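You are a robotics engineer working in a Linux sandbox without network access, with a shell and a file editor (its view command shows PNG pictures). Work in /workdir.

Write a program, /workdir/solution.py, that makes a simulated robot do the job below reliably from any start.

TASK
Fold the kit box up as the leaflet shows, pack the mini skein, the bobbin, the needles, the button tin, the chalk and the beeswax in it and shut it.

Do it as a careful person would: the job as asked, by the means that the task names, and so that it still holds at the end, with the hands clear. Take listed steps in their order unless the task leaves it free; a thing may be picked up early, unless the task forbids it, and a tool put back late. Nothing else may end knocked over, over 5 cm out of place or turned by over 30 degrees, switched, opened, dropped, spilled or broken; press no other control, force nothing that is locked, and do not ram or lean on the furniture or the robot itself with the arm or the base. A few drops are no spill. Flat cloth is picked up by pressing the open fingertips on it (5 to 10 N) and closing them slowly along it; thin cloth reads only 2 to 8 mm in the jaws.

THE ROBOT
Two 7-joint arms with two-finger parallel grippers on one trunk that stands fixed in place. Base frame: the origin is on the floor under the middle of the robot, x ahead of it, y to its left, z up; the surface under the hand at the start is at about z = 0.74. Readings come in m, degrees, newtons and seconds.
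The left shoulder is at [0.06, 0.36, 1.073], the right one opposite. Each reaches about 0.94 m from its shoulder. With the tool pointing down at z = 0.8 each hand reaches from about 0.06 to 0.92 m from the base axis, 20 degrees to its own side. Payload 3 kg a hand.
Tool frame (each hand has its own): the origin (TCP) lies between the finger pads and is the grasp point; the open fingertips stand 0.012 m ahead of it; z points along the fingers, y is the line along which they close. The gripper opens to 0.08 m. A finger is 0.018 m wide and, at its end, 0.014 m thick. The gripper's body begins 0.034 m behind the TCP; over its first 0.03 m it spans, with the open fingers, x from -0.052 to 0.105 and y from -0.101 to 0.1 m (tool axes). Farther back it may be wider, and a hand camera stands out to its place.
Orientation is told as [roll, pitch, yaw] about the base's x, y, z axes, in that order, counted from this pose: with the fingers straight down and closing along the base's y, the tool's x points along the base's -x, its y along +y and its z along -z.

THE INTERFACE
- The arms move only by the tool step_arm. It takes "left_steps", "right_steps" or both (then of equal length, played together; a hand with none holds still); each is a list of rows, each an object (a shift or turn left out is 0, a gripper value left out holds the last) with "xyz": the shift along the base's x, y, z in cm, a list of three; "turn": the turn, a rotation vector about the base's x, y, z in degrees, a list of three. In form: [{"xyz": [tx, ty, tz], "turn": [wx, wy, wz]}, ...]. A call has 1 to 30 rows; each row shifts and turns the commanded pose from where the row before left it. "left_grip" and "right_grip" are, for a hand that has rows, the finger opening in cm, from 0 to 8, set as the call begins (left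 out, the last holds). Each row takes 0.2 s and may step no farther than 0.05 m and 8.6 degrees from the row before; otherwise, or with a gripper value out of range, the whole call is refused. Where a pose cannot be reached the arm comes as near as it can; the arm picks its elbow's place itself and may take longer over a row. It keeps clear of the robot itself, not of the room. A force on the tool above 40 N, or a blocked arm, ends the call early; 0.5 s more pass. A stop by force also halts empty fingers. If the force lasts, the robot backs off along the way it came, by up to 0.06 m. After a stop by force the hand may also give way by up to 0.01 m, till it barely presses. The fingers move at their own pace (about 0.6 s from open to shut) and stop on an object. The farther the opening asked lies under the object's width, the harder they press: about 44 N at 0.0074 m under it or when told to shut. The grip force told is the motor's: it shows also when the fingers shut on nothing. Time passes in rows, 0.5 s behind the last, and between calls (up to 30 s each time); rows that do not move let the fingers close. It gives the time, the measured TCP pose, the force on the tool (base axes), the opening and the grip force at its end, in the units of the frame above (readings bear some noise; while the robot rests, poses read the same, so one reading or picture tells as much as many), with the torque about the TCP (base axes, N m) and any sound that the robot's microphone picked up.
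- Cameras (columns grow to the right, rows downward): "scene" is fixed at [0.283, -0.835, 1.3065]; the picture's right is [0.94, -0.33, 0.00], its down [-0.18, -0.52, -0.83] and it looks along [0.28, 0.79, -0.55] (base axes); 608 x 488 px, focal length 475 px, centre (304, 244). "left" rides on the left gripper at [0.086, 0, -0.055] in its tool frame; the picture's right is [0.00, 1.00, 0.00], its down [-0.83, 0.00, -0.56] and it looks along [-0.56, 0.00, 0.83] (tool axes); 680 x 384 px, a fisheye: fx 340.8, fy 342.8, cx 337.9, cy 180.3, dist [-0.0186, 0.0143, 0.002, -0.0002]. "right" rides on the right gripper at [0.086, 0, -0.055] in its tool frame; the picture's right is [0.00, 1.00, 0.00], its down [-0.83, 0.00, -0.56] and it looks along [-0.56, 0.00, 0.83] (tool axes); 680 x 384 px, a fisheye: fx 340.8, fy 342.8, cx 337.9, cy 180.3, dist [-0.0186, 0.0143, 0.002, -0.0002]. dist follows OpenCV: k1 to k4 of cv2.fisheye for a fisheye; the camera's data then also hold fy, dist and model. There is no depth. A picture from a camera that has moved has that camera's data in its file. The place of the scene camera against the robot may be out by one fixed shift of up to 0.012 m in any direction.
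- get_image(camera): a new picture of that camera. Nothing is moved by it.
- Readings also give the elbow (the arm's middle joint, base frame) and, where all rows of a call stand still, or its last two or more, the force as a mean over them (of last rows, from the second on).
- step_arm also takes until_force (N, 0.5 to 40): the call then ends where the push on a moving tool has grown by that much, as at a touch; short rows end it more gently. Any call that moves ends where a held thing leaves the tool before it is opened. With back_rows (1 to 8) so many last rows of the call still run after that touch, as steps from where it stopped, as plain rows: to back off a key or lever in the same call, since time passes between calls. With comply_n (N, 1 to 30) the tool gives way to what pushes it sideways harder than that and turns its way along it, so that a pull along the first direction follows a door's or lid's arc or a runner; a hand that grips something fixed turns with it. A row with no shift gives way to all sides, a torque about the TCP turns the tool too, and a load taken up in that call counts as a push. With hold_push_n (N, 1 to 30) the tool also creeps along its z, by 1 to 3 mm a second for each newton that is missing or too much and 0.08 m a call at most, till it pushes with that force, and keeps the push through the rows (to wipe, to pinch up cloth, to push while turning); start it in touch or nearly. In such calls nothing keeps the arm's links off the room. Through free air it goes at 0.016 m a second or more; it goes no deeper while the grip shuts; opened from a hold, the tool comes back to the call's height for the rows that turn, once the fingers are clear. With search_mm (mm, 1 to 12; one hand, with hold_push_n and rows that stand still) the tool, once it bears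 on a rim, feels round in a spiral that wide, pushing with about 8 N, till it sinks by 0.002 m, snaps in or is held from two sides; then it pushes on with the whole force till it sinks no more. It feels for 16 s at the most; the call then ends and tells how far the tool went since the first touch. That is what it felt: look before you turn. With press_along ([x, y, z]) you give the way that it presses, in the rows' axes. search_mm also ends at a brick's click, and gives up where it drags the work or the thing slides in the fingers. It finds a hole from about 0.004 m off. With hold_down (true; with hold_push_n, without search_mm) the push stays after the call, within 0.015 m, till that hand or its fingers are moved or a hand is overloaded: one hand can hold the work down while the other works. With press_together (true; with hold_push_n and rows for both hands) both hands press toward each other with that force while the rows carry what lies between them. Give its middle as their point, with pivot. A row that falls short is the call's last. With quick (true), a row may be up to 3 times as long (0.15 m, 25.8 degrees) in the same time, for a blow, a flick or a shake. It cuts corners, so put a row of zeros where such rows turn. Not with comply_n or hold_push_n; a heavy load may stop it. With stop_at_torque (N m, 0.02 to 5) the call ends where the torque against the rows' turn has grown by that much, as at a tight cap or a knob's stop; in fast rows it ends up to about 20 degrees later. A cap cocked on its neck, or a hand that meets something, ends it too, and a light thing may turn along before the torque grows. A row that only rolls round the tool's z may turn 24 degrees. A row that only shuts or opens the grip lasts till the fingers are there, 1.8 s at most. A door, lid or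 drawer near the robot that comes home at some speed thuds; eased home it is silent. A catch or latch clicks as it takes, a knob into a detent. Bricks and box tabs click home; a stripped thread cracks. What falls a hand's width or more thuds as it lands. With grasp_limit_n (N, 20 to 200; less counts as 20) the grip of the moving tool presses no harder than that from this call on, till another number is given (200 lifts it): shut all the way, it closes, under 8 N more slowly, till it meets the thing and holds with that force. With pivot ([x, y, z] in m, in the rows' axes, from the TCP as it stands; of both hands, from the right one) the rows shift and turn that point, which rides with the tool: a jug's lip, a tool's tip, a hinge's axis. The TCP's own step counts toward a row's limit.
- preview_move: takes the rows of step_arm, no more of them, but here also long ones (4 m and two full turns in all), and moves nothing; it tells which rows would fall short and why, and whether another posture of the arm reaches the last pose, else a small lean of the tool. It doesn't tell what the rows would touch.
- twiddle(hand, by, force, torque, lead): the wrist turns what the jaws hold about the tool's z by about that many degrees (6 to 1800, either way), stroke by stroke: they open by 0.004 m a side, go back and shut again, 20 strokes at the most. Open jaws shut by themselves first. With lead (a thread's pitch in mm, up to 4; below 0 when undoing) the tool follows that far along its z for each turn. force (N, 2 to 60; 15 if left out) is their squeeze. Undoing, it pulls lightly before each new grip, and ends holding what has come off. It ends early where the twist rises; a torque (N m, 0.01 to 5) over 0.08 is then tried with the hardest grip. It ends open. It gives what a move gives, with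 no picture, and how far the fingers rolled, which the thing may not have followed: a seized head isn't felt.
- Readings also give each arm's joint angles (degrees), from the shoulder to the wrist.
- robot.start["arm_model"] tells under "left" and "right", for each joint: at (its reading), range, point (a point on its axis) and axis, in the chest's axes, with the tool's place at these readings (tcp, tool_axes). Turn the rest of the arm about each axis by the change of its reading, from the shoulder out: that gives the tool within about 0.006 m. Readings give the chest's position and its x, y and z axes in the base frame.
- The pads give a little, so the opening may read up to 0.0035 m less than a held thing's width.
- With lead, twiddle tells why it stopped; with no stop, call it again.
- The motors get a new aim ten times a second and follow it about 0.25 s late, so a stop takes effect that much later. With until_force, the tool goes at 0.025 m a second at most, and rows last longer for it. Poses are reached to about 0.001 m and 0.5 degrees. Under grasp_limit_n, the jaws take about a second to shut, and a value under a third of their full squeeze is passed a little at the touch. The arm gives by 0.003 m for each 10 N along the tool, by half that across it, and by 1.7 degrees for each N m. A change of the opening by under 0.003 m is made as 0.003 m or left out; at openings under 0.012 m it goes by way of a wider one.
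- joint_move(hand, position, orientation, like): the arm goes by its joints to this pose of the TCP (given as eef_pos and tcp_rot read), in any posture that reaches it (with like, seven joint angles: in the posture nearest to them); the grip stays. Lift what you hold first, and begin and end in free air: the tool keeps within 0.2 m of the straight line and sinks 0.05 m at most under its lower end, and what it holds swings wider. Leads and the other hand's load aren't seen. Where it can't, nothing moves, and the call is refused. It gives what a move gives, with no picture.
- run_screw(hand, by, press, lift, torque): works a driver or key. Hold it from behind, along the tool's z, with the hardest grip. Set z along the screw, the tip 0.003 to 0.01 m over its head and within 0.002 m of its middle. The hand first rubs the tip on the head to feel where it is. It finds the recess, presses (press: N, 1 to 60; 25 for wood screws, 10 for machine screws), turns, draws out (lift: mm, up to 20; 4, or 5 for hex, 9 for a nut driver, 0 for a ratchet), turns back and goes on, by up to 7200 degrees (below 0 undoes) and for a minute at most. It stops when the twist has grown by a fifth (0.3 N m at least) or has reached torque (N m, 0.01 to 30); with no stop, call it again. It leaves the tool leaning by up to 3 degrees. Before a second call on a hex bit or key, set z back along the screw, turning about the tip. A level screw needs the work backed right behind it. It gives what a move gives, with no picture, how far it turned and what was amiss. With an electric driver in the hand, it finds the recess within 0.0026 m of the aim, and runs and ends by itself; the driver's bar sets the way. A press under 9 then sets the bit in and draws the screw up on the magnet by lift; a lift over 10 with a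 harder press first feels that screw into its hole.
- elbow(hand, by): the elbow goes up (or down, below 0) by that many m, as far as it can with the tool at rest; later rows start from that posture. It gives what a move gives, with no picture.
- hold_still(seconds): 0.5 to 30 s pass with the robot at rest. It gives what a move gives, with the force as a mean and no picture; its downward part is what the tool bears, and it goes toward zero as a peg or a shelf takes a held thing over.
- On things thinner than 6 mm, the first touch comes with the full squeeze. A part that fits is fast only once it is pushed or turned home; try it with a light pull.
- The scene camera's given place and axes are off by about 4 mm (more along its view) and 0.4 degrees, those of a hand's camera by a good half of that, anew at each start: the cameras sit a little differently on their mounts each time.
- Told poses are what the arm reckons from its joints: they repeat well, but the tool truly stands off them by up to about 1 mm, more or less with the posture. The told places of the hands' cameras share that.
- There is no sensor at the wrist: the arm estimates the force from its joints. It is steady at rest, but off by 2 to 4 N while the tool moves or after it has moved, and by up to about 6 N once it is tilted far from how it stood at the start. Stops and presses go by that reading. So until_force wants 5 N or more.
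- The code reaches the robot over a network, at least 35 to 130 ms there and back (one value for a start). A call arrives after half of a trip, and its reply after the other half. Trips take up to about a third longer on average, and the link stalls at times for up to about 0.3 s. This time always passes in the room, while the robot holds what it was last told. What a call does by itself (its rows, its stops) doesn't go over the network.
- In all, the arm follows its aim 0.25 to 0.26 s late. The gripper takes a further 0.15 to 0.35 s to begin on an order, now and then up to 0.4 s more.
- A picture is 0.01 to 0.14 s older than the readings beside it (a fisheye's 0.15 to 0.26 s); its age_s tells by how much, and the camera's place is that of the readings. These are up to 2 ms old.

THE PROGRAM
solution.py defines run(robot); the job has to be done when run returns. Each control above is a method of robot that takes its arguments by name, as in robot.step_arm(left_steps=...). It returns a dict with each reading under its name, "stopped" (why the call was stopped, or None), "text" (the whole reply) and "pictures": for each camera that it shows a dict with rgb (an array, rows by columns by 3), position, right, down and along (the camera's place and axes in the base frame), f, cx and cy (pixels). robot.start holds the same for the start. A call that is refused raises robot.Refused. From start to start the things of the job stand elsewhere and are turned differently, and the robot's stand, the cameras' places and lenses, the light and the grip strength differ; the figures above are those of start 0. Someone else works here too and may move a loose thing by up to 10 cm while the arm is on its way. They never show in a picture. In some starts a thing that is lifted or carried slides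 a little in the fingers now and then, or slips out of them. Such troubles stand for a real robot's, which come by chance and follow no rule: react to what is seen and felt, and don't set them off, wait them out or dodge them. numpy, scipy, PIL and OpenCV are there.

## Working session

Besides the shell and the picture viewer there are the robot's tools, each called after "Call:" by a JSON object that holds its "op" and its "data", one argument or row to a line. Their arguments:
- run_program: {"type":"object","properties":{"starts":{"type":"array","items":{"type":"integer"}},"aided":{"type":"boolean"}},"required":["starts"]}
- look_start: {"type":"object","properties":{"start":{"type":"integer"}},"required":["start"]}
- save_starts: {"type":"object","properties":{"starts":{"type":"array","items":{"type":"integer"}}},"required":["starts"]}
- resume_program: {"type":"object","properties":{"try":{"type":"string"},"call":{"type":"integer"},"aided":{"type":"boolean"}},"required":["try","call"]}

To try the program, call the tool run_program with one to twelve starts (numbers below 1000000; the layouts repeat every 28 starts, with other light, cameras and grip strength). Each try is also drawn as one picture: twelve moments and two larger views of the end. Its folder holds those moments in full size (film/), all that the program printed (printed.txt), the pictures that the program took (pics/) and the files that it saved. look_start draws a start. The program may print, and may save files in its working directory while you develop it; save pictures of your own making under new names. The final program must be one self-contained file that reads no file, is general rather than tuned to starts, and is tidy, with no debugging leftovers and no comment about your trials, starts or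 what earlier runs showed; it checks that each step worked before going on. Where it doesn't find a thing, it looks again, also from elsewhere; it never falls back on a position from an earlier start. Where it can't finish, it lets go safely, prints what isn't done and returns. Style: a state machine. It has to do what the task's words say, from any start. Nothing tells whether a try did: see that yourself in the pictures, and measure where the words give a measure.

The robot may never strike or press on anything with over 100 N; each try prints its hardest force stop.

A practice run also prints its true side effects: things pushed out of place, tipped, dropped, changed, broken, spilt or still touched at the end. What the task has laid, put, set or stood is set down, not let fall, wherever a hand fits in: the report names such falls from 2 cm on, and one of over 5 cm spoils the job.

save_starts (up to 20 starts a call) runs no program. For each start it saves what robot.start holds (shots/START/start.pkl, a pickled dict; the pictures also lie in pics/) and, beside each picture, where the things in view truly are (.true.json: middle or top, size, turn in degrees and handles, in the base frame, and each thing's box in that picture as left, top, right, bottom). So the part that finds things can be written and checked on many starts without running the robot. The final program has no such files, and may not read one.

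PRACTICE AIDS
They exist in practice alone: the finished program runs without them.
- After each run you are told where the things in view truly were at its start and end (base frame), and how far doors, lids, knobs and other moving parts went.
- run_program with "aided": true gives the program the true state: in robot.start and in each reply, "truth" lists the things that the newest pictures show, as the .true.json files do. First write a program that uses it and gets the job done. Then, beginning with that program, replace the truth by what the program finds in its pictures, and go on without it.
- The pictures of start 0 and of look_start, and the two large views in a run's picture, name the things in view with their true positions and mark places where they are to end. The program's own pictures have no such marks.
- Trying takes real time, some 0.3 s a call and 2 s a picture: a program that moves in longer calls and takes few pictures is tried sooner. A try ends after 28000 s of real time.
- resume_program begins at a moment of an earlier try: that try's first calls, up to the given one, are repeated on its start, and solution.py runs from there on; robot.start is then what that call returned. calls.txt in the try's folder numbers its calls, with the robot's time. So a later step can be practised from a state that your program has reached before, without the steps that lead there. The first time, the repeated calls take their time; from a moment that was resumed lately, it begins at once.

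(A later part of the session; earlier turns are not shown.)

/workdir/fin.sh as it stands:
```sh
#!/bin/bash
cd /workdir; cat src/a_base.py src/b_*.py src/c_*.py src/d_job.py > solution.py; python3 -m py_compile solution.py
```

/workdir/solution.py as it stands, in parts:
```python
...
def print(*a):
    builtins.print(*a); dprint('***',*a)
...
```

View /workdir/runs/119_start180/film.png

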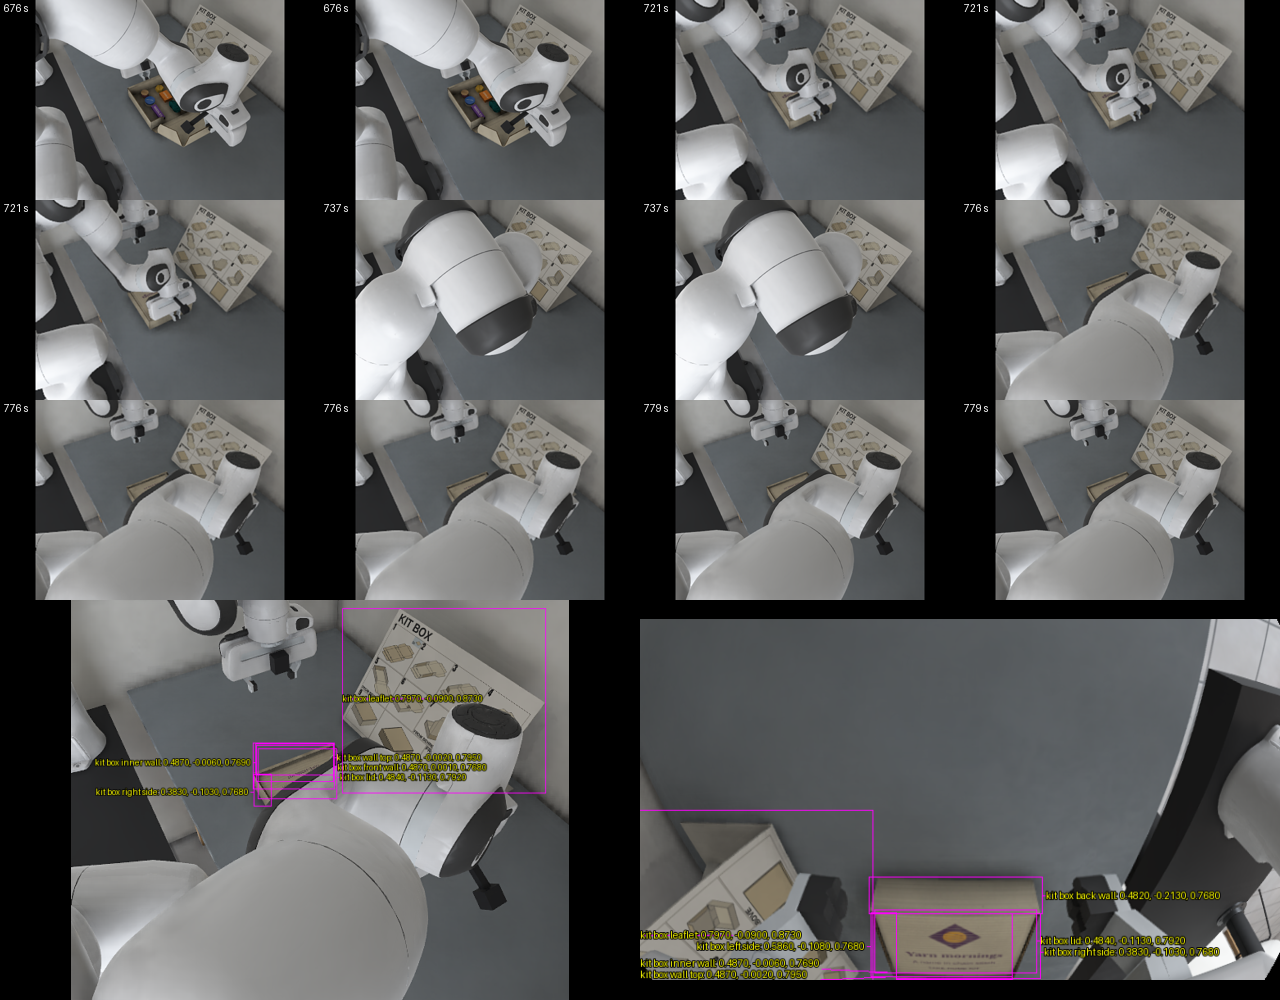

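```bash
cd /workdir; ./fin.sh && (timeout 550 python3 v/fake.py $(seq 0 27) | uniq | tail -40); ./fin.sh; awk 'length>120' solution.py; python3 - <<'E'
import re,ast
s=open('/workdir/solution.py').read()
t=ast.parse(s)
names=set()
for n in ast.walk(t):
    if isinstance(n,(ast.FunctionDef,ast.ClassDef)): names.add(n.name)
for n in t.body:
    if isinstance(n,ast.Assign):
        for x in ast.walk(n.targets[0]):
            if isinstance(x,ast.Name): names.add(x.id)
print([n for n in names if len(re.findall(r'\b'+n+r'\b',s))<2])
E
wc solution.py
```

```text
--- 18
  lean [9. 0.] w 0.03370912528670956 z 0.0065
  lean [-5. -1.] w 0.04560646362319528 z 0.0065
The box is folded, packed and shut.
=== layout 18 t=680
--- 19
The box is folded, packed and shut.
=== layout 19 t=682
--- 20
  lean [-5. -3.] w 0.034743345841214315 z 0.0065
The box is folded, packed and shut.
=== layout 20 t=683
--- 21
The box is folded, packed and shut.
=== layout 21 t=679
--- 22
The box is folded, packed and shut.
=== layout 22 t=676
--- 23
The box is folded, packed and shut.
=== layout 23 t=680
--- 24
  lean [15.  0.] w 0.03370912528670956 z 0.0065
  nudge chalk [0.639 0.312] -> [0.604 0.332] -67 0
The box is folded, packed and shut.
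=== layout 24 t=701
  survey.overlook                  gap 183 hand/hand el 0.41 leaf 326 wall 1 L: q4 12 e0 s-0 R: q4 20 e0 s-0
  pack.pick                        gap 534 flange/fore el 0.42 leaf 38 wall 34 L: q4 5 e0 s-1
--- 25
The box is folded, packed and shut.
=== layout 25 t=670
--- 26
  lean [ 8. -0.] w 0.04560646362319528 z 0.0065
  nudge beeswax [0.67  0.344] -> [0.69  0.379] -52 0
The box is folded, packed and shut.
=== layout 26 t=691
  survey.overlook                  gap 229 hand/hand el 0.41 leaf 304 wall -0 L: q4 12 e0 s-0 R: q4 20 e0 s-0
--- 27
The box is folded, packed and shut.
=== layout 27 t=672
[]
 1758  9155 79190 solution.py
```

```bash
cd /workdir && rm -rf src_120 && cp -r src src_120
```

```text
(no output)
```

Call:
{"op": "run_program", "data": {
  "starts": [200,201,202,203,204,205,206,207,208,209,210,211],
  "aided": false
}}

```text
start 200: the program ran to its end; ended at 716 s after 380 calls; force stops 0; side effects: none; picture: runs/120_start200/film.png
truly, at the start (base frame, m): kit box middle [0.468, -0.138, 0.741], turned 176.0 degrees; mini skein middle [0.401, 0.396, 0.75], turned 34.0 degrees; kit box inside top [0.468, -0.14, 0.743], turned 176.0 degrees; bobbin middle [0.351, 0.313, 0.75], turned -10.0 degrees; needles middle [0.694, 0.339, 0.748], turned 121.0 degrees; button tin middle [0.436, 0.3, 0.749], turned -157.0 degrees; chalk middle [0.418, 0.217, 0.748], turned -41.0 degrees; beeswax middle [0.568, 0.26, 0.748], turned -134.0 degrees; kit box front wall middle [0.476, -0.005, 0.741], turned to -0.0 degrees (shut 90.0, open 0.0); kit box wall top middle [0.478, 0.024, 0.741], turned to -0.0 degrees (shut 90.0, open 0.0); kit box inner wall middle [0.48, 0.054, 0.741], turned to 0.0 degrees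 (shut 90.0, open 0.0); kit box left front ear middle [0.604, -0.014, 0.741], turned to -0.0 degrees (shut 90.0, open 0.0); kit box left side middle [0.596, -0.146, 0.741], turned to 0.0 degrees (shut 90.0, open 0.0); kit box right front ear middle [0.348, 0.002, 0.741], turned to -0.0 degrees (shut 90.0, open 0.0); kit box right side middle [0.34, -0.13, 0.741], turned to -0.0 degrees (shut 90.0, open 0.0); kit box back wall middle [0.459, -0.271, 0.741], turned to -0.0 degrees (shut 90.0, open 0.0)
truly, at the end (base frame, m): kit box wall top middle [0.498, -0.021, 0.795], turned to 87.3 degrees (shut 90.0, open 0.0); kit box front wall middle [0.498, -0.018, 0.768], turned to 89.5 degrees (shut 90.0, open 0.0); kit box inner wall middle [0.498, -0.025, 0.769], turned to 91.9 degrees (shut 90.0, open 0.0); kit box lid flap middle [0.498, -0.03, 0.767], turned to 86.2 degrees (shut 90.0, open 0.0); kit box lid middle [0.498, -0.132, 0.792], turned to 93.6 degrees (shut 90.0, open 0.0); kit box right side middle [0.397, -0.125, 0.768], turned to 89.7 degrees (shut 90.0, open 0.0); kit box left side middle [0.6, -0.125, 0.768], turned to 89.7 degrees (shut 90.0, open 0.0); kit box back wall middle [0.498, -0.233, 0.768], turned to 87.7 degrees (shut 90.0, open 0.0); kit box leaflet middle [0.846, -0.085, 0.873], turned -80.0 degrees
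truly, parts that move: kit box front wall turns from 90 (shut) to 0 (open) degrees: -0 at the start, -0 to 90.8 on the way, 89.5 at the end; kit box wall top turns from 90 (shut) to 0 (open) degrees: -0 at the start, -0 to 98 on the way, 87.3 at the end; kit box inner wall turns from 90 (shut) to 0 (open) degrees: 0 at the start, 0 to 108.8 on the way, 91.9 at the end; kit box left front ear turns from 90 (shut) to 0 (open) degrees: -0 at the start, -27.8 to 160.6 on the way, 89.6 at the end; kit box left side turns from 90 (shut) to 0 (open) degrees: 0 at the start, -0.1 to 147.7 on the way, 89.7 at the end; kit box right front ear turns from 90 (shut) to 0 (open) degrees: -0 at the start, -26.3 to 158.6 on the way, 89.6 at the end; kit box right side turns from 90 (shut) to 0 (open) degrees: -0 at the start, -0 to 147.1 on the way, 89.7 at the end; kit box back wall turns from 90 (shut) to 0 (open) degrees: -0 at the start, -0.3 to 90.5 on the way, 87.7 at the end
The box is folded, packed and shut.

start 201: the program ran to its end; ended at 787 s after 420 calls; force stops 0; side effects: none; picture: runs/120_start201/film.png
truly, at the start (base frame, m): kit box middle [0.52, -0.049, 0.741], turned -178.0 degrees; mini skein middle [0.419, 0.186, 0.75], turned 85.0 degrees; kit box inside top [0.52, -0.051, 0.743], turned -178.0 degrees; bobbin middle [0.54, 0.451, 0.75], turned 163.0 degrees; needles middle [0.577, 0.351, 0.748], turned 84.0 degrees; button tin middle [0.641, 0.221, 0.749], turned 156.0 degrees; chalk middle [0.461, 0.265, 0.748], turned 158.0 degrees; beeswax middle [0.628, 0.453, 0.748], turned 153.0 degrees; kit box left side middle [0.648, -0.046, 0.741], turned to 0.0 degrees (shut 90.0, open 0.0); kit box left front ear middle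 [0.644, 0.087, 0.741], turned to -0.0 degrees (shut 90.0, open 0.0); kit box front wall middle [0.516, 0.084, 0.741], turned to -0.0 degrees (shut 90.0, open 0.0); kit box wall top middle [0.516, 0.114, 0.741], turned to -0.0 degrees (shut 90.0, open 0.0); kit box inner wall middle [0.515, 0.143, 0.741], turned to 0.0 degrees (shut 90.0, open 0.0); kit box left back ear middle [0.652, -0.178, 0.741], turned to 0.0 degrees (shut 90.0, open 0.0); kit box back wall middle [0.524, -0.182, 0.741], turned to -0.0 degrees (shut 90.0, open 0.0); kit box right side middle [0.392, -0.052, 0.741], turned to 0.0 degrees (shut 90.0, open 0.0)
truly, at the end (base frame, m): kit box wall top middle [0.515, -0.007, 0.795], turned to 85.1 degrees (shut 90.0, open 0.0); kit box front wall middle [0.515, -0.004, 0.768], turned to 89.5 degrees (shut 90.0, open 0.0); kit box inner wall middle [0.515, -0.011, 0.769], turned to 94.1 degrees (shut 90.0, open 0.0); kit box lid flap middle [0.515, -0.015, 0.769], turned to 86.5 degrees (shut 90.0, open 0.0); kit box lid middle [0.515, -0.118, 0.793], turned to 93.3 degrees (shut 90.0, open 0.0); kit box right lid wing middle [0.421, -0.114, 0.772], turned to 96.1 degrees (shut 90.0, open 0.0); kit box left side middle [0.617, -0.111, 0.768], turned to 89.7 degrees (shut 90.0, open 0.0); kit box right side middle [0.414, -0.111, 0.768], turned to 89.8 degrees (shut 90.0, open 0.0); kit box back wall middle [0.515, -0.218, 0.768], turned to 87.7 degrees (shut 90.0, open 0.0); kit box leaflet middle [0.901, -0.03, 0.873], turned -82.0 degrees
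truly, parts that move: kit box left side turns from 90 (shut) to 0 (open) degrees: 0 at the start, 0 to 147.6 on the way, 89.7 at the end; kit box left front ear turns from 90 (shut) to 0 (open) degrees: -0 at the start, -27.8 to 160.1 on the way, 89.6 at the end; kit box front wall turns from 90 (shut) to 0 (open) degrees: -0 at the start, -0 to 91.1 on the way, 89.5 at the end; kit box wall top turns from 90 (shut) to 0 (open) degrees: -0 at the start, -0 to 97 on the way, 85.1 at the end; kit box inner wall turns from 90 (shut) to 0 (open) degrees: 0 at the start, 0 to 109.5 on the way, 94.1 at the end; kit box left back ear turns from 90 (shut) to 0 (open) degrees: 0 at the start, -27.8 to 158.2 on the way, 89.5 at the end; kit box back wall turns from 90 (shut) to 0 (open) degrees: -0 at the start, -0.6 to 90.5 on the way, 87.7 at the end; kit box right side turns from 90 (shut) to 0 (open) degrees: 0 at the start, 0 to 146.9 on the way, 89.8 at the end
Setback while trying to pack the things: stopped in row 5 (left hand): the held thing left the tool; the commanded pose is now the measured one
The box is folded, packed and shut.

start 202: the program ran to its end; ended at 773 s after 389 calls; force stops 0; side effects: none; picture: runs/120_start202/film.png
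truly, at the start (base frame, m): kit box middle [0.549, -0.043, 0.741], turned 169.0 degrees; mini skein middle [0.634, 0.226, 0.75], turned -168.0 degrees; kit box inside top [0.549, -0.045, 0.743], turned 169.0 degrees; bobbin middle [0.36, 0.14, 0.75], turned -126.0 degrees; needles middle [0.544, 0.37, 0.748], turned -16.0 degrees; button tin middle [0.454, 0.266, 0.749], turned -20.0 degrees; chalk middle [0.631, 0.32, 0.748], turned -161.0 degrees; beeswax middle [0.705, 0.213, 0.748], turned -157.0 degrees; kit box back wall middle [0.524, -0.174, 0.741], turned to -0.0 degrees (shut 90.0, open 0.0); kit box left back ear middle [0.65, -0.198, 0.741], turned to 0.0 degrees (shut 90.0, open 0.0); kit box left side middle [0.675, -0.068, 0.741], turned to 0.0 degrees (shut 90.0, open 0.0); kit box right back ear middle [0.398, -0.149, 0.741], turned to 0.0 degrees (shut 90.0, open 0.0); kit box right side middle [0.423, -0.018, 0.741], turned to 0.0 degrees (shut 90.0, open 0.0); kit box lid middle [0.499, -0.299, 0.741], turned to 0.0 degrees (shut 90.0, open 0.0); kit box leaflet middle [0.849, -0.059, 0.873], turned -90.0 degrees; kit box front wall middle [0.575, 0.088, 0.741], turned to -0.0 degrees (shut 90.0, open 0.0)
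truly, at the end (base frame, m): kit box wall top middle [0.502, -0.022, 0.795], turned to 85.5 degrees (shut 90.0, open 0.0); kit box front wall middle [0.502, -0.019, 0.768], turned to 89.5 degrees (shut 90.0, open 0.0); kit box inner wall middle [0.502, -0.026, 0.769], turned to 93.7 degrees (shut 90.0, open 0.0); kit box lid flap middle [0.502, -0.031, 0.771], turned to 87.1 degrees (shut 90.0, open 0.0); kit box lid middle [0.501, -0.133, 0.794], turned to 92.7 degrees (shut 90.0, open 0.0); kit box right lid wing middle [0.406, -0.128, 0.773], turned to 95.8 degrees (shut 90.0, open 0.0); kit box left side middle [0.602, -0.127, 0.768], turned to 90.1 degrees (shut 90.0, open 0.0); kit box right side middle [0.399, -0.125, 0.768], turned to 89.7 degrees (shut 90.0, open 0.0); kit box back wall middle [0.5, -0.233, 0.768], turned to 87.7 degrees (shut 90.0, open 0.0); cot spindle middle [0.47, -0.818, 0.806], turned -180.0 degrees; kit box leaflet middle [0.849, -0.059, 0.873], turned -90.0 degrees; cot spindle middle [0.42, -0.818, 0.806], turned -180.0 degrees; cot spindle middle [0.47, -0.863, 0.806], turned -180.0 degrees; cot spindle middle [0.42, -0.863, 0.806], turned -180.0 degrees
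truly, parts that move: kit box back wall turns from 90 (shut) to 0 (open) degrees: -0 at the start, -0.6 to 90.5 on the way, 87.7 at the end; kit box left back ear turns from 90 (shut) to 0 (open) degrees: 0 at the start, -27.8 to 158.3 on the way, 89.5 at the end; kit box left side turns from 90 (shut) to 0 (open) degrees: 0 at the start, 0 to 147.9 on the way, 90.1 at the end; kit box right back ear turns from 90 (shut) to 0 (open) degrees: 0 at the start, -27.9 to 160 on the way, 89.5 at the end; kit box right side turns from 90 (shut) to 0 (open) degrees: 0 at the start, 0 to 147.9 on the way, 89.7 at the end; kit box lid turns from 90 (shut) to 0 (open) degrees: 0 at the start, 0 to 92.7 on the way, 92.7 at the end; kit box front wall turns from 90 (shut) to 0 (open) degrees: -0 at the start, -0 to 90.8 on the way, 89.5 at the end; kit box right lid wing turns from 90 (shut) to 0 (open) degrees: 0 at the start, 0 to 164.4 on the way, 95.8 at the end
The box is folded, packed and shut.

start 203: the program ran to its end; ended at 795 s after 400 calls; force stops 0; side effects: none; picture: runs/120_start203/film.png
truly, at the start (base frame, m): kit box middle [0.564, -0.015, 0.741], turned 165.0 degrees; mini skein middle [0.628, 0.507, 0.75], turned -4.0 degrees; kit box inside top [0.564, -0.016, 0.743], turned 165.0 degrees; bobbin middle [0.54, 0.314, 0.75], turned 39.0 degrees; needles middle [0.428, 0.253, 0.748], turned -70.0 degrees; button tin middle [0.502, 0.397, 0.749], turned -159.0 degrees; chalk middle [0.407, 0.427, 0.748], turned 164.0 degrees; beeswax middle [0.726, 0.347, 0.748], turned -23.0 degrees; kit box left side middle [0.688, -0.047, 0.741], turned to 0.0 degrees (shut 90.0, open 0.0); kit box left front ear middle [0.722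, 0.081, 0.741], turned to -0.0 degrees (shut 90.0, open 0.0); kit box front wall middle [0.598, 0.114, 0.741], turned to -0.0 degrees (shut 90.0, open 0.0); kit box wall top middle [0.605, 0.143, 0.741], turned to -0.0 degrees (shut 90.0, open 0.0); kit box leaflet middle [0.873, -0.063, 0.873], turned -82.0 degrees; kit box inner wall middle [0.613, 0.172, 0.741], turned to 0.0 degrees (shut 90.0, open 0.0); kit box left back ear middle [0.655, -0.175, 0.741], turned to 0.0 degrees (shut 90.0, open 0.0); kit box back wall middle [0.53, -0.143, 0.741], turned to -0.0 degrees (shut 90.0, open 0.0)
truly, at the end (base frame, m): kit box wall top middle [0.498, -0.006, 0.795], turned to 85.7 degrees (shut 90.0, open 0.0); kit box front wall middle [0.498, -0.002, 0.768], turned to 89.5 degrees (shut 90.0, open 0.0); kit box inner wall middle [0.498, -0.009, 0.769], turned to 93.5 degrees (shut 90.0, open 0.0); kit box lid middle [0.498, -0.116, 0.791], turned to 94.1 degrees (shut 90.0, open 0.0); kit box left side middle [0.599, -0.109, 0.768], turned to 89.9 degrees (shut 90.0, open 0.0); kit box right lid wing middle [0.402, -0.113, 0.77], turned to 94.6 degrees (shut 90.0, open 0.0); kit box right side middle [0.396, -0.109, 0.768], turned to 89.6 degrees (shut 90.0, open 0.0); kit box back wall middle [0.498, -0.217, 0.768], turned to 87.8 degrees (shut 90.0, open 0.0); kit box leaflet middle [0.873, -0.063, 0.873], turned -82.0 degrees; drilled block middle [0.495, -0.835, 0.752], turned -90.0 degrees
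truly, parts that move: kit box left side turns from 90 (shut) to 0 (open) degrees: 0 at the start, 0 to 148 on the way, 89.9 at the end; kit box left front ear turns from 90 (shut) to 0 (open) degrees: -0 at the start, -27.8 to 159.6 on the way, 89.6 at the end; kit box front wall turns from 90 (shut) to 0 (open) degrees: -0 at the start, -0 to 90.7 on the way, 89.5 at the end; kit box wall top turns from 90 (shut) to 0 (open) degrees: -0 at the start, -0 to 98 on the way, 85.7 at the end; kit box inner wall turns from 90 (shut) to 0 (open) degrees: 0 at the start, 0 to 108.4 on the way, 93.5 at the end; kit box left back ear turns from 90 (shut) to 0 (open) degrees: 0 at the start, -27.8 to 157.5 on the way, 89.9 at the end; kit box back wall turns from 90 (shut) to 0 (open) degrees: -0 at the start, -0.5 to 90.5 on the way, 87.8 at the end; kit box right back ear turns from 90 (shut) to 0 (open) degrees: 0 at the start, -26 to 160.1 on the way, 90.3 at the end
The box is folded, packed and shut.

start 204: the program ran to its end; ended at 814 s after 424 calls; force stops 1, the hardest at 40 N; side effects: none; picture: runs/120_start204/film.png
truly, at the start (base frame, m): kit box middle [0.411, -0.092, 0.741], turned -179.0 degrees; mini skein middle [0.574, 0.408, 0.75], turned -160.0 degrees; kit box inside top [0.411, -0.093, 0.743], turned -179.0 degrees; bobbin middle [0.512, 0.262, 0.75], turned -14.0 degrees; needles middle [0.619, 0.302, 0.748], turned 74.0 degrees; button tin middle [0.337, 0.179, 0.749], turned 20.0 degrees; chalk middle [0.437, 0.33, 0.748], turned 162.0 degrees; beeswax middle [0.334, 0.309, 0.748], turned 65.0 degrees; kit box left side middle [0.539, -0.09, 0.741], turned to 0.0 degrees (shut 90.0, open 0.0); kit box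 left front ear middle [0.537, 0.043, 0.741], turned to -0.0 degrees (shut 90.0, open 0.0); kit box front wall middle [0.409, 0.042, 0.741], turned to -0.0 degrees (shut 90.0, open 0.0); kit box wall top middle [0.409, 0.072, 0.741], turned to -0.0 degrees (shut 90.0, open 0.0); kit box leaflet middle [0.717, -0.129, 0.873], turned -91.0 degrees; kit box inner wall middle [0.409, 0.101, 0.741], turned to 0.0 degrees (shut 90.0, open 0.0); kit box left back ear middle [0.541, -0.222, 0.741], turned to 0.0 degrees (shut 90.0, open 0.0); kit box back wall middle [0.413, -0.225, 0.741], turned to -0.0 degrees (shut 90.0, open 0.0)
truly, at the end (base frame, m): kit box middle [0.413, -0.108, 0.741], turned 180.0 degrees; kit box wall top middle [0.413, -0.005, 0.795], turned to 86.4 degrees (shut 90.0, open 0.0); kit box front wall middle [0.413, -0.001, 0.768], turned to 89.5 degrees (shut 90.0, open 0.0); kit box inner wall middle [0.413, -0.009, 0.769], turned to 92.8 degrees (shut 90.0, open 0.0); kit box lid flap middle [0.413, -0.013, 0.768], turned to 86.4 degrees (shut 90.0, open 0.0); kit box lid middle [0.412, -0.115, 0.792], turned to 93.4 degrees (shut 90.0, open 0.0); kit box left side middle [0.514, -0.109, 0.768], turned to 89.6 degrees (shut 90.0, open 0.0); kit box right side middle [0.311, -0.108, 0.768], turned to 89.6 degrees (shut 90.0, open 0.0); kit box back wall middle [0.412, -0.216, 0.768], turned to 87.7 degrees (shut 90.0, open 0.0); kit box leaflet middle [0.717, -0.129, 0.873], turned -91.0 degrees; cot spindle middle [0.42, -0.818, 0.806], turned 180.0 degrees; cot spindle middle [0.37, -0.818, 0.806], turned 180.0 degrees; cot spindle middle [0.37, -0.863, 0.806], turned 180.0 degrees
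truly, parts that move: kit box left side turns from 90 (shut) to 0 (open) degrees: 0 at the start, -0.1 to 147.3 on the way, 89.6 at the end; kit box left front ear turns from 90 (shut) to 0 (open) degrees: -0 at the start, -27.4 to 159.3 on the way, 89.6 at the end; kit box front wall turns from 90 (shut) to 0 (open) degrees: -0 at the start, -0 to 90.8 on the way, 89.5 at the end; kit box wall top turns from 90 (shut) to 0 (open) degrees: -0 at the start, -0 to 98.1 on the way, 86.4 at the end; kit box inner wall turns from 90 (shut) to 0 (open) degrees: 0 at the start, 0 to 108.5 on the way, 92.8 at the end; kit box left back ear turns from 90 (shut) to 0 (open) degrees: 0 at the start, -27.8 to 158 on the way, 89.5 at the end; kit box back wall turns from 90 (shut) to 0 (open) degrees: -0 at the start, -0.5 to 90.5 on the way, 87.7 at the end; kit box right side turns from 90 (shut) to 0 (open) degrees: 0 at the start, 0 to 147.8 on the way, 89.6 at the end
Setback while trying to fold the side walls up: the edge slipped off the pad
Setback while trying to fold the side walls up: stopped in row 3 (right hand): the force on the tool passed its limit at 40 N (the readings are from after the stop); the commanded pose is now the measured one
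Setback while trying to fold the side walls up: joint_move was refused: it found no way there; nothing moved
Setback while trying to fold the side walls up: the edge slipped off the pad
The box is folded, packed and shut.

start 205: the program ran to its end; ended at 803 s after 427 calls; force stops 0; side effects: none; picture: runs/120_start205/film.png
truly, at the start (base frame, m): kit box middle [0.522, 0.031, 0.741], turned 172.0 degrees; mini skein middle [0.523, 0.395, 0.75], turned 13.0 degrees; kit box inside top [0.522, 0.029, 0.743], turned 172.0 degrees; bobbin middle [0.643, 0.49, 0.75], turned 137.0 degrees; needles middle [0.531, 0.5, 0.748], turned 135.0 degrees; button tin middle [0.707, 0.324, 0.749], turned -119.0 degrees; chalk middle [0.415, 0.302, 0.748], turned -115.0 degrees; beeswax middle [0.604, 0.315, 0.748], turned 62.0 degrees; kit box left side middle [0.649, 0.014, 0.741], turned to 0.0 degrees (shut 90.0, open 0.0); kit box leaflet middle [0.861, -0.055, 0.873], turned -100.0 degrees; kit box left back ear middle [0.631, -0.118, 0.741], turned to 0.0 degrees (shut 90.0, open 0.0); kit box left front ear middle [0.667, 0.145, 0.741], turned to -0.0 degrees (shut 90.0, open 0.0); kit box back wall middle [0.504, -0.101, 0.741], turned to -0.0 degrees (shut 90.0, open 0.0); kit box inner wall middle [0.548, 0.222, 0.741], turned to 0.0 degrees (shut 90.0, open 0.0); kit box right front ear middle [0.413, 0.179, 0.741], turned to -0.0 degrees (shut 90.0, open 0.0); kit box front wall middle [0.54, 0.163, 0.741], turned to -0.0 degrees (shut 90.0, open 0.0)
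truly, at the end (base frame, m): kit box wall top middle [0.499, -0.003, 0.795], turned to 85.2 degrees (shut 90.0, open 0.0); kit box front wall middle [0.499, 0.0, 0.768], turned to 89.5 degrees (shut 90.0, open 0.0); kit box inner wall middle [0.499, -0.007, 0.769], turned to 94.0 degrees (shut 90.0, open 0.0); kit box lid middle [0.499, -0.114, 0.792], turned to 93.4 degrees (shut 90.0, open 0.0); kit box left side middle [0.6, -0.107, 0.768], turned to 89.7 degrees (shut 90.0, open 0.0); kit box right side middle [0.397, -0.107, 0.768], turned to 89.6 degrees (shut 90.0, open 0.0); kit box back wall middle [0.499, -0.215, 0.768], turned to 87.7 degrees (shut 90.0, open 0.0); cot spindle middle [0.52, -0.768, 0.806], turned -180.0 degrees; cot spindle middle [0.47, -0.768, 0.806], turned -180.0 degrees; cot spindle middle [0.52, -0.813, 0.806], turned -180.0 degrees; cot spindle middle [0.47, -0.813, 0.806], turned -180.0 degrees; kit box leaflet middle [0.861, -0.055, 0.873], turned -100.0 degrees; cot spindle middle [0.52, -0.858, 0.806], turned -180.0 degrees; cot spindle middle [0.47, -0.858, 0.806], turned -180.0 degrees; drilled block middle [0.495, -0.835, 0.752], turned -90.0 degrees; headboard middle [0.645, -0.837, 0.802], turned -90.0 degrees
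truly, parts that move: kit box left side turns from 90 (shut) to 0 (open) degrees: 0 at the start, -0.1 to 147.7 on the way, 89.7 at the end; kit box left back ear turns from 90 (shut) to 0 (open) degrees: 0 at the start, -27.8 to 159.6 on the way, 89.5 at the end; kit box left front ear turns from 90 (shut) to 0 (open) degrees: -0 at the start, -27.8 to 158.8 on the way, 89.6 at the end; kit box back wall turns from 90 (shut) to 0 (open) degrees: -0 at the start, -0.6 to 90.5 on the way, 87.7 at the end; kit box inner wall turns from 90 (shut) to 0 (open) degrees: 0 at the start, 0 to 109.7 on the way, 94 at the end; kit box right front ear turns from 90 (shut) to 0 (open) degrees: -0 at the start, -16.3 to 158.1 on the way, 89.6 at the end; kit box front wall turns from 90 (shut) to 0 (open) degrees: -0 at the start, -0 to 91.2 on the way, 89.5 at the end; kit box wall top turns from 90 (shut) to 0 (open) degrees: -0 at the start, -0 to 96.9 on the way, 85.2 at the end
Setback while trying to fold the side walls up: the edge slipped off the pad
Setback while trying to fold the side walls up: the edge slipped off the pad
The box is folded, packed and shut.

start 206: the program ran to its end; ended at 726 s after 379 calls; force stops 0; side effects: none; picture: runs/120_start206/film.png
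truly, at the start (base frame, m): kit box middle [0.525, -0.114, 0.741], turned 166.0 degrees; mini skein middle [0.465, 0.385, 0.75], turned 120.0 degrees; kit box inside top [0.524, -0.116, 0.743], turned 166.0 degrees; bobbin middle [0.71, 0.31, 0.75], turned 123.0 degrees; needles middle [0.596, 0.283, 0.748], turned 62.0 degrees; button tin middle [0.502, 0.259, 0.749], turned -169.0 degrees; chalk middle [0.751, 0.188, 0.748], turned 110.0 degrees; beeswax middle [0.464, 0.142, 0.748], turned -92.0 degrees; kit box right side middle [0.4, -0.084, 0.741], turned to 0.0 degrees (shut 90.0, open 0.0); kit box front wall middle [0.556, 0.015, 0.741], turned to -0.0 degrees (shut 90.0, open 0.0); kit box right front ear middle [0.431, 0.045, 0.741], turned to -0.0 degrees (shut 90.0, open 0.0); kit box wall top middle [0.563, 0.044, 0.741], turned to -0.0 degrees (shut 90.0, open 0.0); kit box inner wall middle [0.57, 0.073, 0.741], turned to 0.0 degrees (shut 90.0, open 0.0); kit box back wall middle [0.493, -0.244, 0.741], turned to -0.0 degrees (shut 90.0, open 0.0); kit box right back ear middle [0.369, -0.213, 0.741], turned to 0.0 degrees (shut 90.0, open 0.0); kit box left side middle [0.649, -0.144, 0.741], turned to 0.0 degrees (shut 90.0, open 0.0)
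truly, at the end (base frame, m): kit box wall top middle [0.517, -0.021, 0.795], turned to 86.4 degrees (shut 90.0, open 0.0); kit box front wall middle [0.517, -0.017, 0.768], turned to 89.5 degrees (shut 90.0, open 0.0); kit box inner wall middle [0.517, -0.025, 0.769], turned to 92.9 degrees (shut 90.0, open 0.0); kit box lid middle [0.516, -0.131, 0.791], turned to 94.1 degrees (shut 90.0, open 0.0); kit box left side middle [0.618, -0.125, 0.768], turned to 89.8 degrees (shut 90.0, open 0.0); kit box right side middle [0.414, -0.124, 0.768], turned to 89.7 degrees (shut 90.0, open 0.0); kit box back wall middle [0.515, -0.232, 0.768], turned to 87.8 degrees (shut 90.0, open 0.0); kit box leaflet middle [0.934, -0.047, 0.873], turned -81.0 degrees
truly, parts that move: kit box right side turns from 90 (shut) to 0 (open) degrees: 0 at the start, 0 to 147.4 on the way, 89.7 at the end; kit box front wall turns from 90 (shut) to 0 (open) degrees: -0 at the start, -0.1 to 90.8 on the way, 89.5 at the end; kit box right front ear turns from 90 (shut) to 0 (open) degrees: -0 at the start, -27.4 to 159.9 on the way, 89.6 at the end; kit box wall top turns from 90 (shut) to 0 (open) degrees: -0 at the start, -0 to 98 on the way, 86.4 at the end; kit box inner wall turns from 90 (shut) to 0 (open) degrees: 0 at the start, 0 to 107.8 on the way, 92.9 at the end; kit box back wall turns from 90 (shut) to 0 (open) degrees: -0 at the start, -0.5 to 90.5 on the way, 87.8 at the end; kit box right back ear turns from 90 (shut) to 0 (open) degrees: 0 at the start, -27.8 to 160.3 on the way, 89.7 at the end; kit box left side turns from 90 (shut) to 0 (open) degrees: 0 at the start, 0 to 147.8 on the way, 89.8 at the end
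The box is folded, packed and shut.

start 207: the program ran to its end; ended at 780 s after 414 calls; force stops 0; side effects: none; picture: runs/120_start207/film.png
truly, at the start (base frame, m): kit box middle [0.656, -0.079, 0.741], turned 163.0 degrees; mini skein middle [0.557, 0.268, 0.75], turned -167.0 degrees; kit box inside top [0.655, -0.081, 0.743], turned 163.0 degrees; bobbin middle [0.7, 0.392, 0.75], turned -2.0 degrees; needles middle [0.645, 0.273, 0.748], turned -94.0 degrees; button tin middle [0.509, 0.159, 0.749], turned -23.0 degrees; chalk middle [0.614, 0.365, 0.748], turned 30.0 degrees; beeswax middle [0.657, 0.179, 0.748], turned 66.0 degrees; kit box left side middle [0.778, -0.117, 0.741], turned to 0.0 degrees (shut 90.0, open 0.0); kit box back wall middle [0.617, -0.207, 0.741], turned to -0.0 degrees (shut 90.0, open 0.0); kit box left back ear middle [0.739, -0.244, 0.741], turned to 0.0 degrees (shut 90.0, open 0.0); kit box front wall middle [0.695, 0.048, 0.741], turned to -0.0 degrees (shut 90.0, open 0.0); kit box right side middle [0.533, -0.042, 0.741], turned to 0.0 degrees (shut 90.0, open 0.0); kit box left front ear middle [0.817, 0.01, 0.741], turned to -0.0 degrees (shut 90.0, open 0.0); kit box leaflet middle [0.958, -0.075, 0.873], turned -88.0 degrees; kit box wall top middle [0.703, 0.077, 0.741], turned to -0.0 degrees (shut 90.0, open 0.0)
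truly, at the end (base frame, m): kit box middle [0.515, -0.115, 0.741], turned -180.0 degrees; kit box wall top middle [0.515, -0.012, 0.795], turned to 84.3 degrees (shut 90.0, open 0.0); kit box front wall middle [0.515, -0.008, 0.768], turned to 89.5 degrees (shut 90.0, open 0.0); kit box inner wall middle [0.515, -0.015, 0.769], turned to 94.9 degrees (shut 90.0, open 0.0); kit box lid flap middle [0.515, -0.02, 0.767], turned to 86.1 degrees (shut 90.0, open 0.0); kit box lid middle [0.515, -0.122, 0.792], turned to 93.7 degrees (shut 90.0, open 0.0); kit box right lid wing middle [0.42, -0.119, 0.771], turned to 95.3 degrees (shut 90.0, open 0.0); kit box left side middle [0.617, -0.115, 0.768], turned to 89.8 degrees (shut 90.0, open 0.0); kit box right side middle [0.414, -0.115, 0.768], turned to 89.7 degrees (shut 90.0, open 0.0); kit box back wall middle [0.516, -0.223, 0.768], turned to 87.7 degrees (shut 90.0, open 0.0)
truly, parts that move: kit box left side turns from 90 (shut) to 0 (open) degrees: 0 at the start, 0 to 147.8 on the way, 89.8 at the end; kit box back wall turns from 90 (shut) to 0 (open) degrees: -0 at the start, -0.7 to 90.5 on the way, 87.7 at the end; kit box left back ear turns from 90 (shut) to 0 (open) degrees: 0 at the start, -27.8 to 158.6 on the way, 89.5 at the end; kit box front wall turns from 90 (shut) to 0 (open) degrees: -0 at the start, -0 to 90.7 on the way, 89.5 at the end; kit box right side turns from 90 (shut) to 0 (open) degrees: 0 at the start, 0 to 146.4 on the way, 89.7 at the end; kit box left front ear turns from 90 (shut) to 0 (open) degrees: -0 at the start, -27.8 to 158.1 on the way, 89.6 at the end; kit box wall top turns from 90 (shut) to 0 (open) degrees: -0 at the start, -0 to 98 on the way, 84.3 at the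 end; kit box right back ear turns from 90 (shut) to 0 (open) degrees: 0 at the start, -24.5 to 159 on the way, 89.5 at the end
The box is folded, packed and shut.

start 208: the program ran to its end; ended at 762 s after 401 calls; force stops 0; side effects: none; picture: runs/120_start208/film.png
truly, at the start (base frame, m): kit box middle [0.486, -0.038, 0.741], turned 178.0 degrees; mini skein middle [0.305, 0.254, 0.75], turned -19.0 degrees; kit box inside top [0.486, -0.04, 0.743], turned 178.0 degrees; bobbin middle [0.593, 0.265, 0.75], turned 10.0 degrees; needles middle [0.473, 0.249, 0.748], turned -179.0 degrees; button tin middle [0.401, 0.323, 0.749], turned -37.0 degrees; chalk middle [0.465, 0.413, 0.748], turned -27.0 degrees; beeswax middle [0.627, 0.35, 0.748], turned -91.0 degrees; kit box leaflet middle [0.797, -0.09, 0.873], turned -88.0 degrees; kit box left side middle [0.614, -0.042, 0.741], turned to 0.0 degrees (shut 90.0, open 0.0); kit box left front ear middle [0.618, 0.09, 0.741], turned to -0.0 degrees (shut 90.0, open 0.0); kit box left back ear middle [0.609, -0.175, 0.741], turned to 0.0 degrees (shut 90.0, open 0.0); kit box front wall middle [0.49, 0.095, 0.741], turned to -0.0 degrees (shut 90.0, open 0.0); kit box wall top middle [0.491, 0.125, 0.741], turned to -0.0 degrees (shut 90.0, open 0.0); kit box back wall middle [0.481, -0.171, 0.741], turned to -0.0 degrees (shut 90.0, open 0.0); kit box inner wall middle [0.492, 0.155, 0.741], turned to 0.0 degrees (shut 90.0, open 0.0)
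truly, at the end (base frame, m): kit box middle [0.489, -0.11, 0.741], turned 180.0 degrees; kit box wall top middle [0.489, -0.007, 0.795], turned to 86.2 degrees (shut 90.0, open 0.0); kit box front wall middle [0.489, -0.003, 0.768], turned to 89.5 degrees (shut 90.0, open 0.0); kit box inner wall middle [0.489, -0.011, 0.769], turned to 93.0 degrees (shut 90.0, open 0.0); kit box lid middle [0.489, -0.117, 0.792], turned to 93.5 degrees (shut 90.0, open 0.0); kit box right lid wing middle [0.394, -0.114, 0.771], turned to 95.4 degrees (shut 90.0, open 0.0); kit box left side middle [0.591, -0.11, 0.768], turned to 89.8 degrees (shut 90.0, open 0.0); kit box right side middle [0.387, -0.11, 0.768], turned to 89.6 degrees (shut 90.0, open 0.0); kit box back wall middle [0.489, -0.218, 0.768], turned to 87.7 degrees (shut 90.0, open 0.0); kit box right back ear middle [0.416, -0.213, 0.768], turned to 89.5 degrees (shut 90.0, open 0.0); kit box leaflet middle [0.797, -0.09, 0.873], turned -88.0 degrees
truly, parts that move: kit box left side turns from 90 (shut) to 0 (open) degrees: 0 at the start, 0 to 147.7 on the way, 89.8 at the end; kit box left front ear turns from 90 (shut) to 0 (open) degrees: -0 at the start, -27.8 to 160.8 on the way, 89.6 at the end; kit box left back ear turns from 90 (shut) to 0 (open) degrees: 0 at the start, -27.8 to 158.8 on the way, 89.5 at the end; kit box front wall turns from 90 (shut) to 0 (open) degrees: -0 at the start, -0 to 90.8 on the way, 89.5 at the end; kit box wall top turns from 90 (shut) to 0 (open) degrees: -0 at the start, -0 to 97.8 on the way, 86.2 at the end; kit box back wall turns from 90 (shut) to 0 (open) degrees: -0 at the start, -0.6 to 90.5 on the way, 87.7 at the end; kit box inner wall turns from 90 (shut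) to 0 (open) degrees: 0 at the start, 0 to 108.2 on the way, 93 at the end; kit box right back ear turns from 90 (shut) to 0 (open) degrees: 0 at the start, -25.3 to 158.4 on the way, 89.5 at the end
Setback while trying to pack the things: stopped in row 4 (left hand): the held thing left the tool; the commanded pose is now the measured one
The box is folded, packed and shut.

start 209: the program ran to its end; ended at 800 s after 438 calls; force stops 0; side effects: none; picture: runs/120_start209/film.png
truly, at the start (base frame, m): kit box middle [0.503, -0.154, 0.741], turned 173.0 degrees; mini skein middle [0.448, 0.413, 0.75], turned 97.0 degrees; kit box inside top [0.503, -0.156, 0.743], turned 173.0 degrees; bobbin middle [0.643, 0.28, 0.75], turned -174.0 degrees; needles middle [0.482, 0.185, 0.748], turned -105.0 degrees; button tin middle [0.347, 0.142, 0.749], turned -106.0 degrees; chalk middle [0.362, 0.317, 0.748], turned 24.0 degrees; beeswax middle [0.592, 0.397, 0.748], turned 46.0 degrees; kit box right front ear middle [0.393, -0.007, 0.741], turned to -0.0 degrees (shut 90.0, open 0.0); kit box right side middle [0.376, -0.138, 0.741], turned to 0.0 degrees (shut 90.0, open 0.0); kit box front wall middle [0.52, -0.022, 0.741], turned to -0.0 degrees (shut 90.0, open 0.0); kit box wall top middle [0.524, 0.007, 0.741], turned to -0.0 degrees (shut 90.0, open 0.0); kit box inner wall middle [0.528, 0.037, 0.741], turned to 0.0 degrees (shut 90.0, open 0.0); kit box right back ear middle [0.36, -0.27, 0.741], turned to 0.0 degrees (shut 90.0, open 0.0); kit box left front ear middle [0.647, -0.039, 0.741], turned to -0.0 degrees (shut 90.0, open 0.0); kit box back wall middle [0.487, -0.287, 0.741], turned to -0.0 degrees (shut 90.0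, open 0.0)
truly, at the end (base frame, m): kit box wall top middle [0.449, -0.035, 0.795], turned to 86.9 degrees (shut 90.0, open 0.0); kit box front wall middle [0.449, -0.032, 0.768], turned to 89.5 degrees (shut 90.0, open 0.0); kit box inner wall middle [0.449, -0.039, 0.769], turned to 92.3 degrees (shut 90.0, open 0.0); kit box lid middle [0.449, -0.146, 0.791], turned to 94.0 degrees (shut 90.0, open 0.0); kit box left side middle [0.55, -0.139, 0.768], turned to 89.8 degrees (shut 90.0, open 0.0); kit box right side middle [0.347, -0.139, 0.768], turned to 89.7 degrees (shut 90.0, open 0.0); kit box back wall middle [0.449, -0.246, 0.768], turned to 87.8 degrees (shut 90.0, open 0.0); kit box leaflet middle [0.779, -0.077, 0.873], turned -81.0 degrees; drilled block middle [0.445, -0.885, 0.752], turned -90.0 degrees
truly, parts that move: kit box right front ear turns from 90 (shut) to 0 (open) degrees: -0 at the start, -27.8 to 160 on the way, 89.6 at the end; kit box right side turns from 90 (shut) to 0 (open) degrees: 0 at the start, 0 to 148 on the way, 89.7 at the end; kit box front wall turns from 90 (shut) to 0 (open) degrees: -0 at the start, -0.4 to 90.9 on the way, 89.5 at the end; kit box wall top turns from 90 (shut) to 0 (open) degrees: -0 at the start, -0.1 to 97.6 on the way, 86.9 at the end; kit box inner wall turns from 90 (shut) to 0 (open) degrees: 0 at the start, -0.1 to 109 on the way, 92.3 at the end; kit box right back ear turns from 90 (shut) to 0 (open) degrees: 0 at the start, -27.8 to 158.9 on the way, 89.6 at the end; kit box left front ear turns from 90 (shut) to 0 (open) degrees: -0 at the start, -27.8 to 159.7 on the way, 89.6 at the end; kit box back wall turns from 90 (shut) to 0 (open) degrees: -0 at the start, -0.6 to 90.5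 on the way, 87.8 at the end
Setback while trying to pack the things: stopped in row 9 (left hand): the held thing left the tool; the commanded pose is now the measured one
Setback while trying to pack the things: the chalk is not where it was
The box is folded, packed and shut.

start 210: the program ran to its end; ended at 772 s after 395 calls; force stops 0; side effects: none; picture: runs/120_start210/film.png
truly, at the start (base frame, m): kit box middle [0.415, -0.053, 0.741], turned -149.0 degrees; mini skein middle [0.43, 0.234, 0.75], turned 31.0 degrees; kit box inside top [0.416, -0.054, 0.743], turned -149.0 degrees; bobbin middle [0.27, 0.187, 0.75], turned 1.0 degrees; needles middle [0.512, 0.358, 0.748], turned 89.0 degrees; button tin middle [0.424, 0.336, 0.749], turned -177.0 degrees; chalk middle [0.329, 0.279, 0.748], turned 85.0 degrees; beeswax middle [0.645, 0.179, 0.748], turned 15.0 degrees; kit box left side middle [0.525, 0.013, 0.741], turned to 0.0 degrees (shut 90.0, open 0.0); kit box left back ear middle [0.593, -0.101, 0.741], turned to 0.0 degrees (shut 90.0, open 0.0); kit box back wall middle [0.484, -0.167, 0.741], turned to -0.0 degrees (shut 90.0, open 0.0); kit box left front ear middle [0.457, 0.127, 0.741], turned to -0.0 degrees (shut 90.0, open 0.0); kit box front wall middle [0.347, 0.062, 0.741], turned to -0.0 degrees (shut 90.0, open 0.0); kit box right side middle [0.305, -0.118, 0.741], turned to 0.0 degrees (shut 90.0, open 0.0); kit box inner wall middle [0.317, 0.113, 0.741], turned to 0.0 degrees (shut 90.0, open 0.0); kit box wall top middle [0.332, 0.088, 0.741], turned to -0.0 degrees (shut 90.0, open 0.0)
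truly, at the end (base frame, m): kit box wall top middle [0.482, -0.004, 0.795], turned to 86.1 degrees (shut 90.0, open 0.0); kit box front wall middle [0.482, -0.001, 0.768], turned to 89.5 degrees (shut 90.0, open 0.0); kit box inner wall middle [0.482, -0.008, 0.769], turned to 93.1 degrees (shut 90.0, open 0.0); kit box lid flap middle [0.482, -0.012, 0.768], turned to 86.3 degrees (shut 90.0, open 0.0); kit box lid middle [0.481, -0.115, 0.792], turned to 93.5 degrees (shut 90.0, open 0.0); kit box right lid wing middle [0.386, -0.111, 0.771], turned to 95.0 degrees (shut 90.0, open 0.0); kit box left side middle [0.583, -0.108, 0.768], turned to 89.9 degrees (shut 90.0, open 0.0); kit box right side middle [0.379, -0.107, 0.768], turned to 89.7 degrees (shut 90.0, open 0.0); kit box back wall middle [0.48, -0.215, 0.768], turned to 87.7 degrees (shut 90.0, open 0.0); kit box leaflet middle [0.796, -0.017, 0.873], turned -94.0 degrees
truly, parts that move: kit box left side turns from 90 (shut) to 0 (open) degrees: 0 at the start, 0 to 147.1 on the way, 89.9 at the end; kit box left back ear turns from 90 (shut) to 0 (open) degrees: 0 at the start, -27.1 to 157.6 on the way, 89.5 at the end; kit box back wall turns from 90 (shut) to 0 (open) degrees: -0 at the start, -0.6 to 90.5 on the way, 87.7 at the end; kit box left front ear turns from 90 (shut) to 0 (open) degrees: -0 at the start, -26.7 to 159.9 on the way, 89.6 at the end; kit box front wall turns from 90 (shut) to 0 (open) degrees: -0 at the start, -0 to 90.9 on the way, 89.5 at the end; kit box right side turns from 90 (shut) to 0 (open) degrees: 0 at the start, 0 to 147.3 on the way, 89.7 at the end; kit box inner wall turns from 90 (shut) to 0 (open) degrees: 0 at the start, 0 to 106.7 on the way,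 93.1 at the end; kit box wall top turns from 90 (shut) to 0 (open) degrees: -0 at the start, -0 to 97.8 on the way, 86.1 at the end
The box is folded, packed and shut.

start 211: the program ran to its end; ended at 793 s after 405 calls; force stops 1, the hardest at 48 N; side effects: none; picture: runs/120_start211/film.png
truly, at the start (base frame, m): kit box middle [0.457, -0.117, 0.741], turned 167.0 degrees; mini skein middle [0.347, 0.186, 0.75], turned -103.0 degrees; kit box inside top [0.457, -0.118, 0.743], turned 167.0 degrees; bobbin middle [0.487, 0.275, 0.75], turned -68.0 degrees; needles middle [0.588, 0.428, 0.748], turned 160.0 degrees; button tin middle [0.307, 0.425, 0.749], turned -2.0 degrees; chalk middle [0.507, 0.347, 0.748], turned -134.0 degrees; beeswax middle [0.508, 0.202, 0.748], turned 127.0 degrees; kit box leaflet middle [0.74, -0.056, 0.873], turned -91.0 degrees; kit box left front ear middle [0.613, -0.017, 0.741], turned to -0.0 degrees (shut 90.0, open 0.0); kit box left side middle [0.582, -0.146, 0.741], turned to 0.0 degrees (shut 90.0, open 0.0); kit box wall top middle [0.495, 0.042, 0.741], turned to -0.0 degrees (shut 90.0, open 0.0); kit box front wall middle [0.488, 0.013, 0.741], turned to -0.0 degrees (shut 90.0, open 0.0); kit box inner wall middle [0.502, 0.071, 0.741], turned to 0.0 degrees (shut 90.0, open 0.0); kit box left back ear middle [0.551, -0.275, 0.741], turned to 0.0 degrees (shut 90.0, open 0.0); kit box right front ear middle [0.364, 0.042, 0.741], turned to -0.0 degrees (shut 90.0, open 0.0)
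truly, at the end (base frame, m): kit box middle [0.388, 0.044, 0.741], turned -178.0 degrees; mini skein middle [0.347, 0.186, 0.75], turned -103.0 degrees; kit box inside top [0.388, 0.042, 0.743], turned -178.0 degrees; bobbin middle [0.487, 0.275, 0.75], turned -68.0 degrees; needles middle [0.588, 0.428, 0.748], turned 160.0 degrees; button tin middle [0.307, 0.425, 0.749], turned -2.0 degrees; chalk middle [0.507, 0.347, 0.748], turned -134.0 degrees; beeswax middle [0.508, 0.202, 0.748], turned 127.0 degrees; kit box right side middle [0.286, 0.041, 0.768], turned to 89.2 degrees (shut 90.0, open 0.0); kit box right back ear middle [0.319, -0.06, 0.768], turned to 93.3 degrees (shut 90.0, open 0.0); kit box lid flap middle [0.4, -0.334, 0.758], turned to 46.4 degrees (shut 90.0, open 0.0); kit box right front ear middle [0.313, 0.145, 0.768], turned to 89.6 degrees (shut 90.0, open 0.0); kit box back wall middle [0.392, -0.089, 0.742], turned to 0.0 degrees (shut 90.0, open 0.0); kit box wall top middle [0.385, 0.148, 0.795], turned to 86.7 degrees (shut 90.0, open 0.0); kit box left lid wing middle [0.491, -0.218, 0.763], turned to 96.8 degrees (shut 90.0, open 0.0); kit box right lid wing middle [0.304, -0.223, 0.762], turned to 102.2 degrees (shut 90.0, open 0.0)
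truly, parts that move: kit box left front ear turns from 90 (shut) to 0 (open) degrees: -0 at the start, -27.8 to 159.6 on the way, 89.6 at the end; kit box left side turns from 90 (shut) to 0 (open) degrees: 0 at the start, -0.1 to 147.8 on the way, 90.1 at the end; kit box wall top turns from 90 (shut) to 0 (open) degrees: -0 at the start, -0 to 98.1 on the way, 86.7 at the end; kit box front wall turns from 90 (shut) to 0 (open) degrees: -0 at the start, -0 to 90.8 on the way, 89.5 at the end; kit box inner wall turns from 90 (shut) to 0 (open) degrees: 0 at the start, 0 to 106.4 on the way, 92.5 at the end; kit box left back ear turns from 90 (shut) to 0 (open) degrees: 0 at the start, -27.9 to 156.6 on the way, 89 at the end; kit box right front ear turns from 90 (shut) to 0 (open) degrees: -0 at the start, -23.8 to 159.1 on the way, 89.6 at the end; kit box right side turns from 90 (shut) to 0 (open) degrees: 0 at the start, 0 to 146.2 on the way, 89.2 at the end
Setback while trying to fold the lid's wings: the edge slipped off the pad
Setback while trying to fold the lid's wings: the edge slipped off the pad
Setback while trying to fold the lid's wings: the edge slipped off the pad
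Setback while trying to fold the lid's wings: the edge slipped off the pad
Setback while trying to fold the lid's wings: the edge slipped off the pad
Setback while trying to fold the lid's wings: stopped in row 5 (right hand): the force on the tool passed its limit at 48 N (the readings are from after the stop); the commanded pose is now the measured one
Not done: fold the lid's wings; pack the things; shut the lid
```

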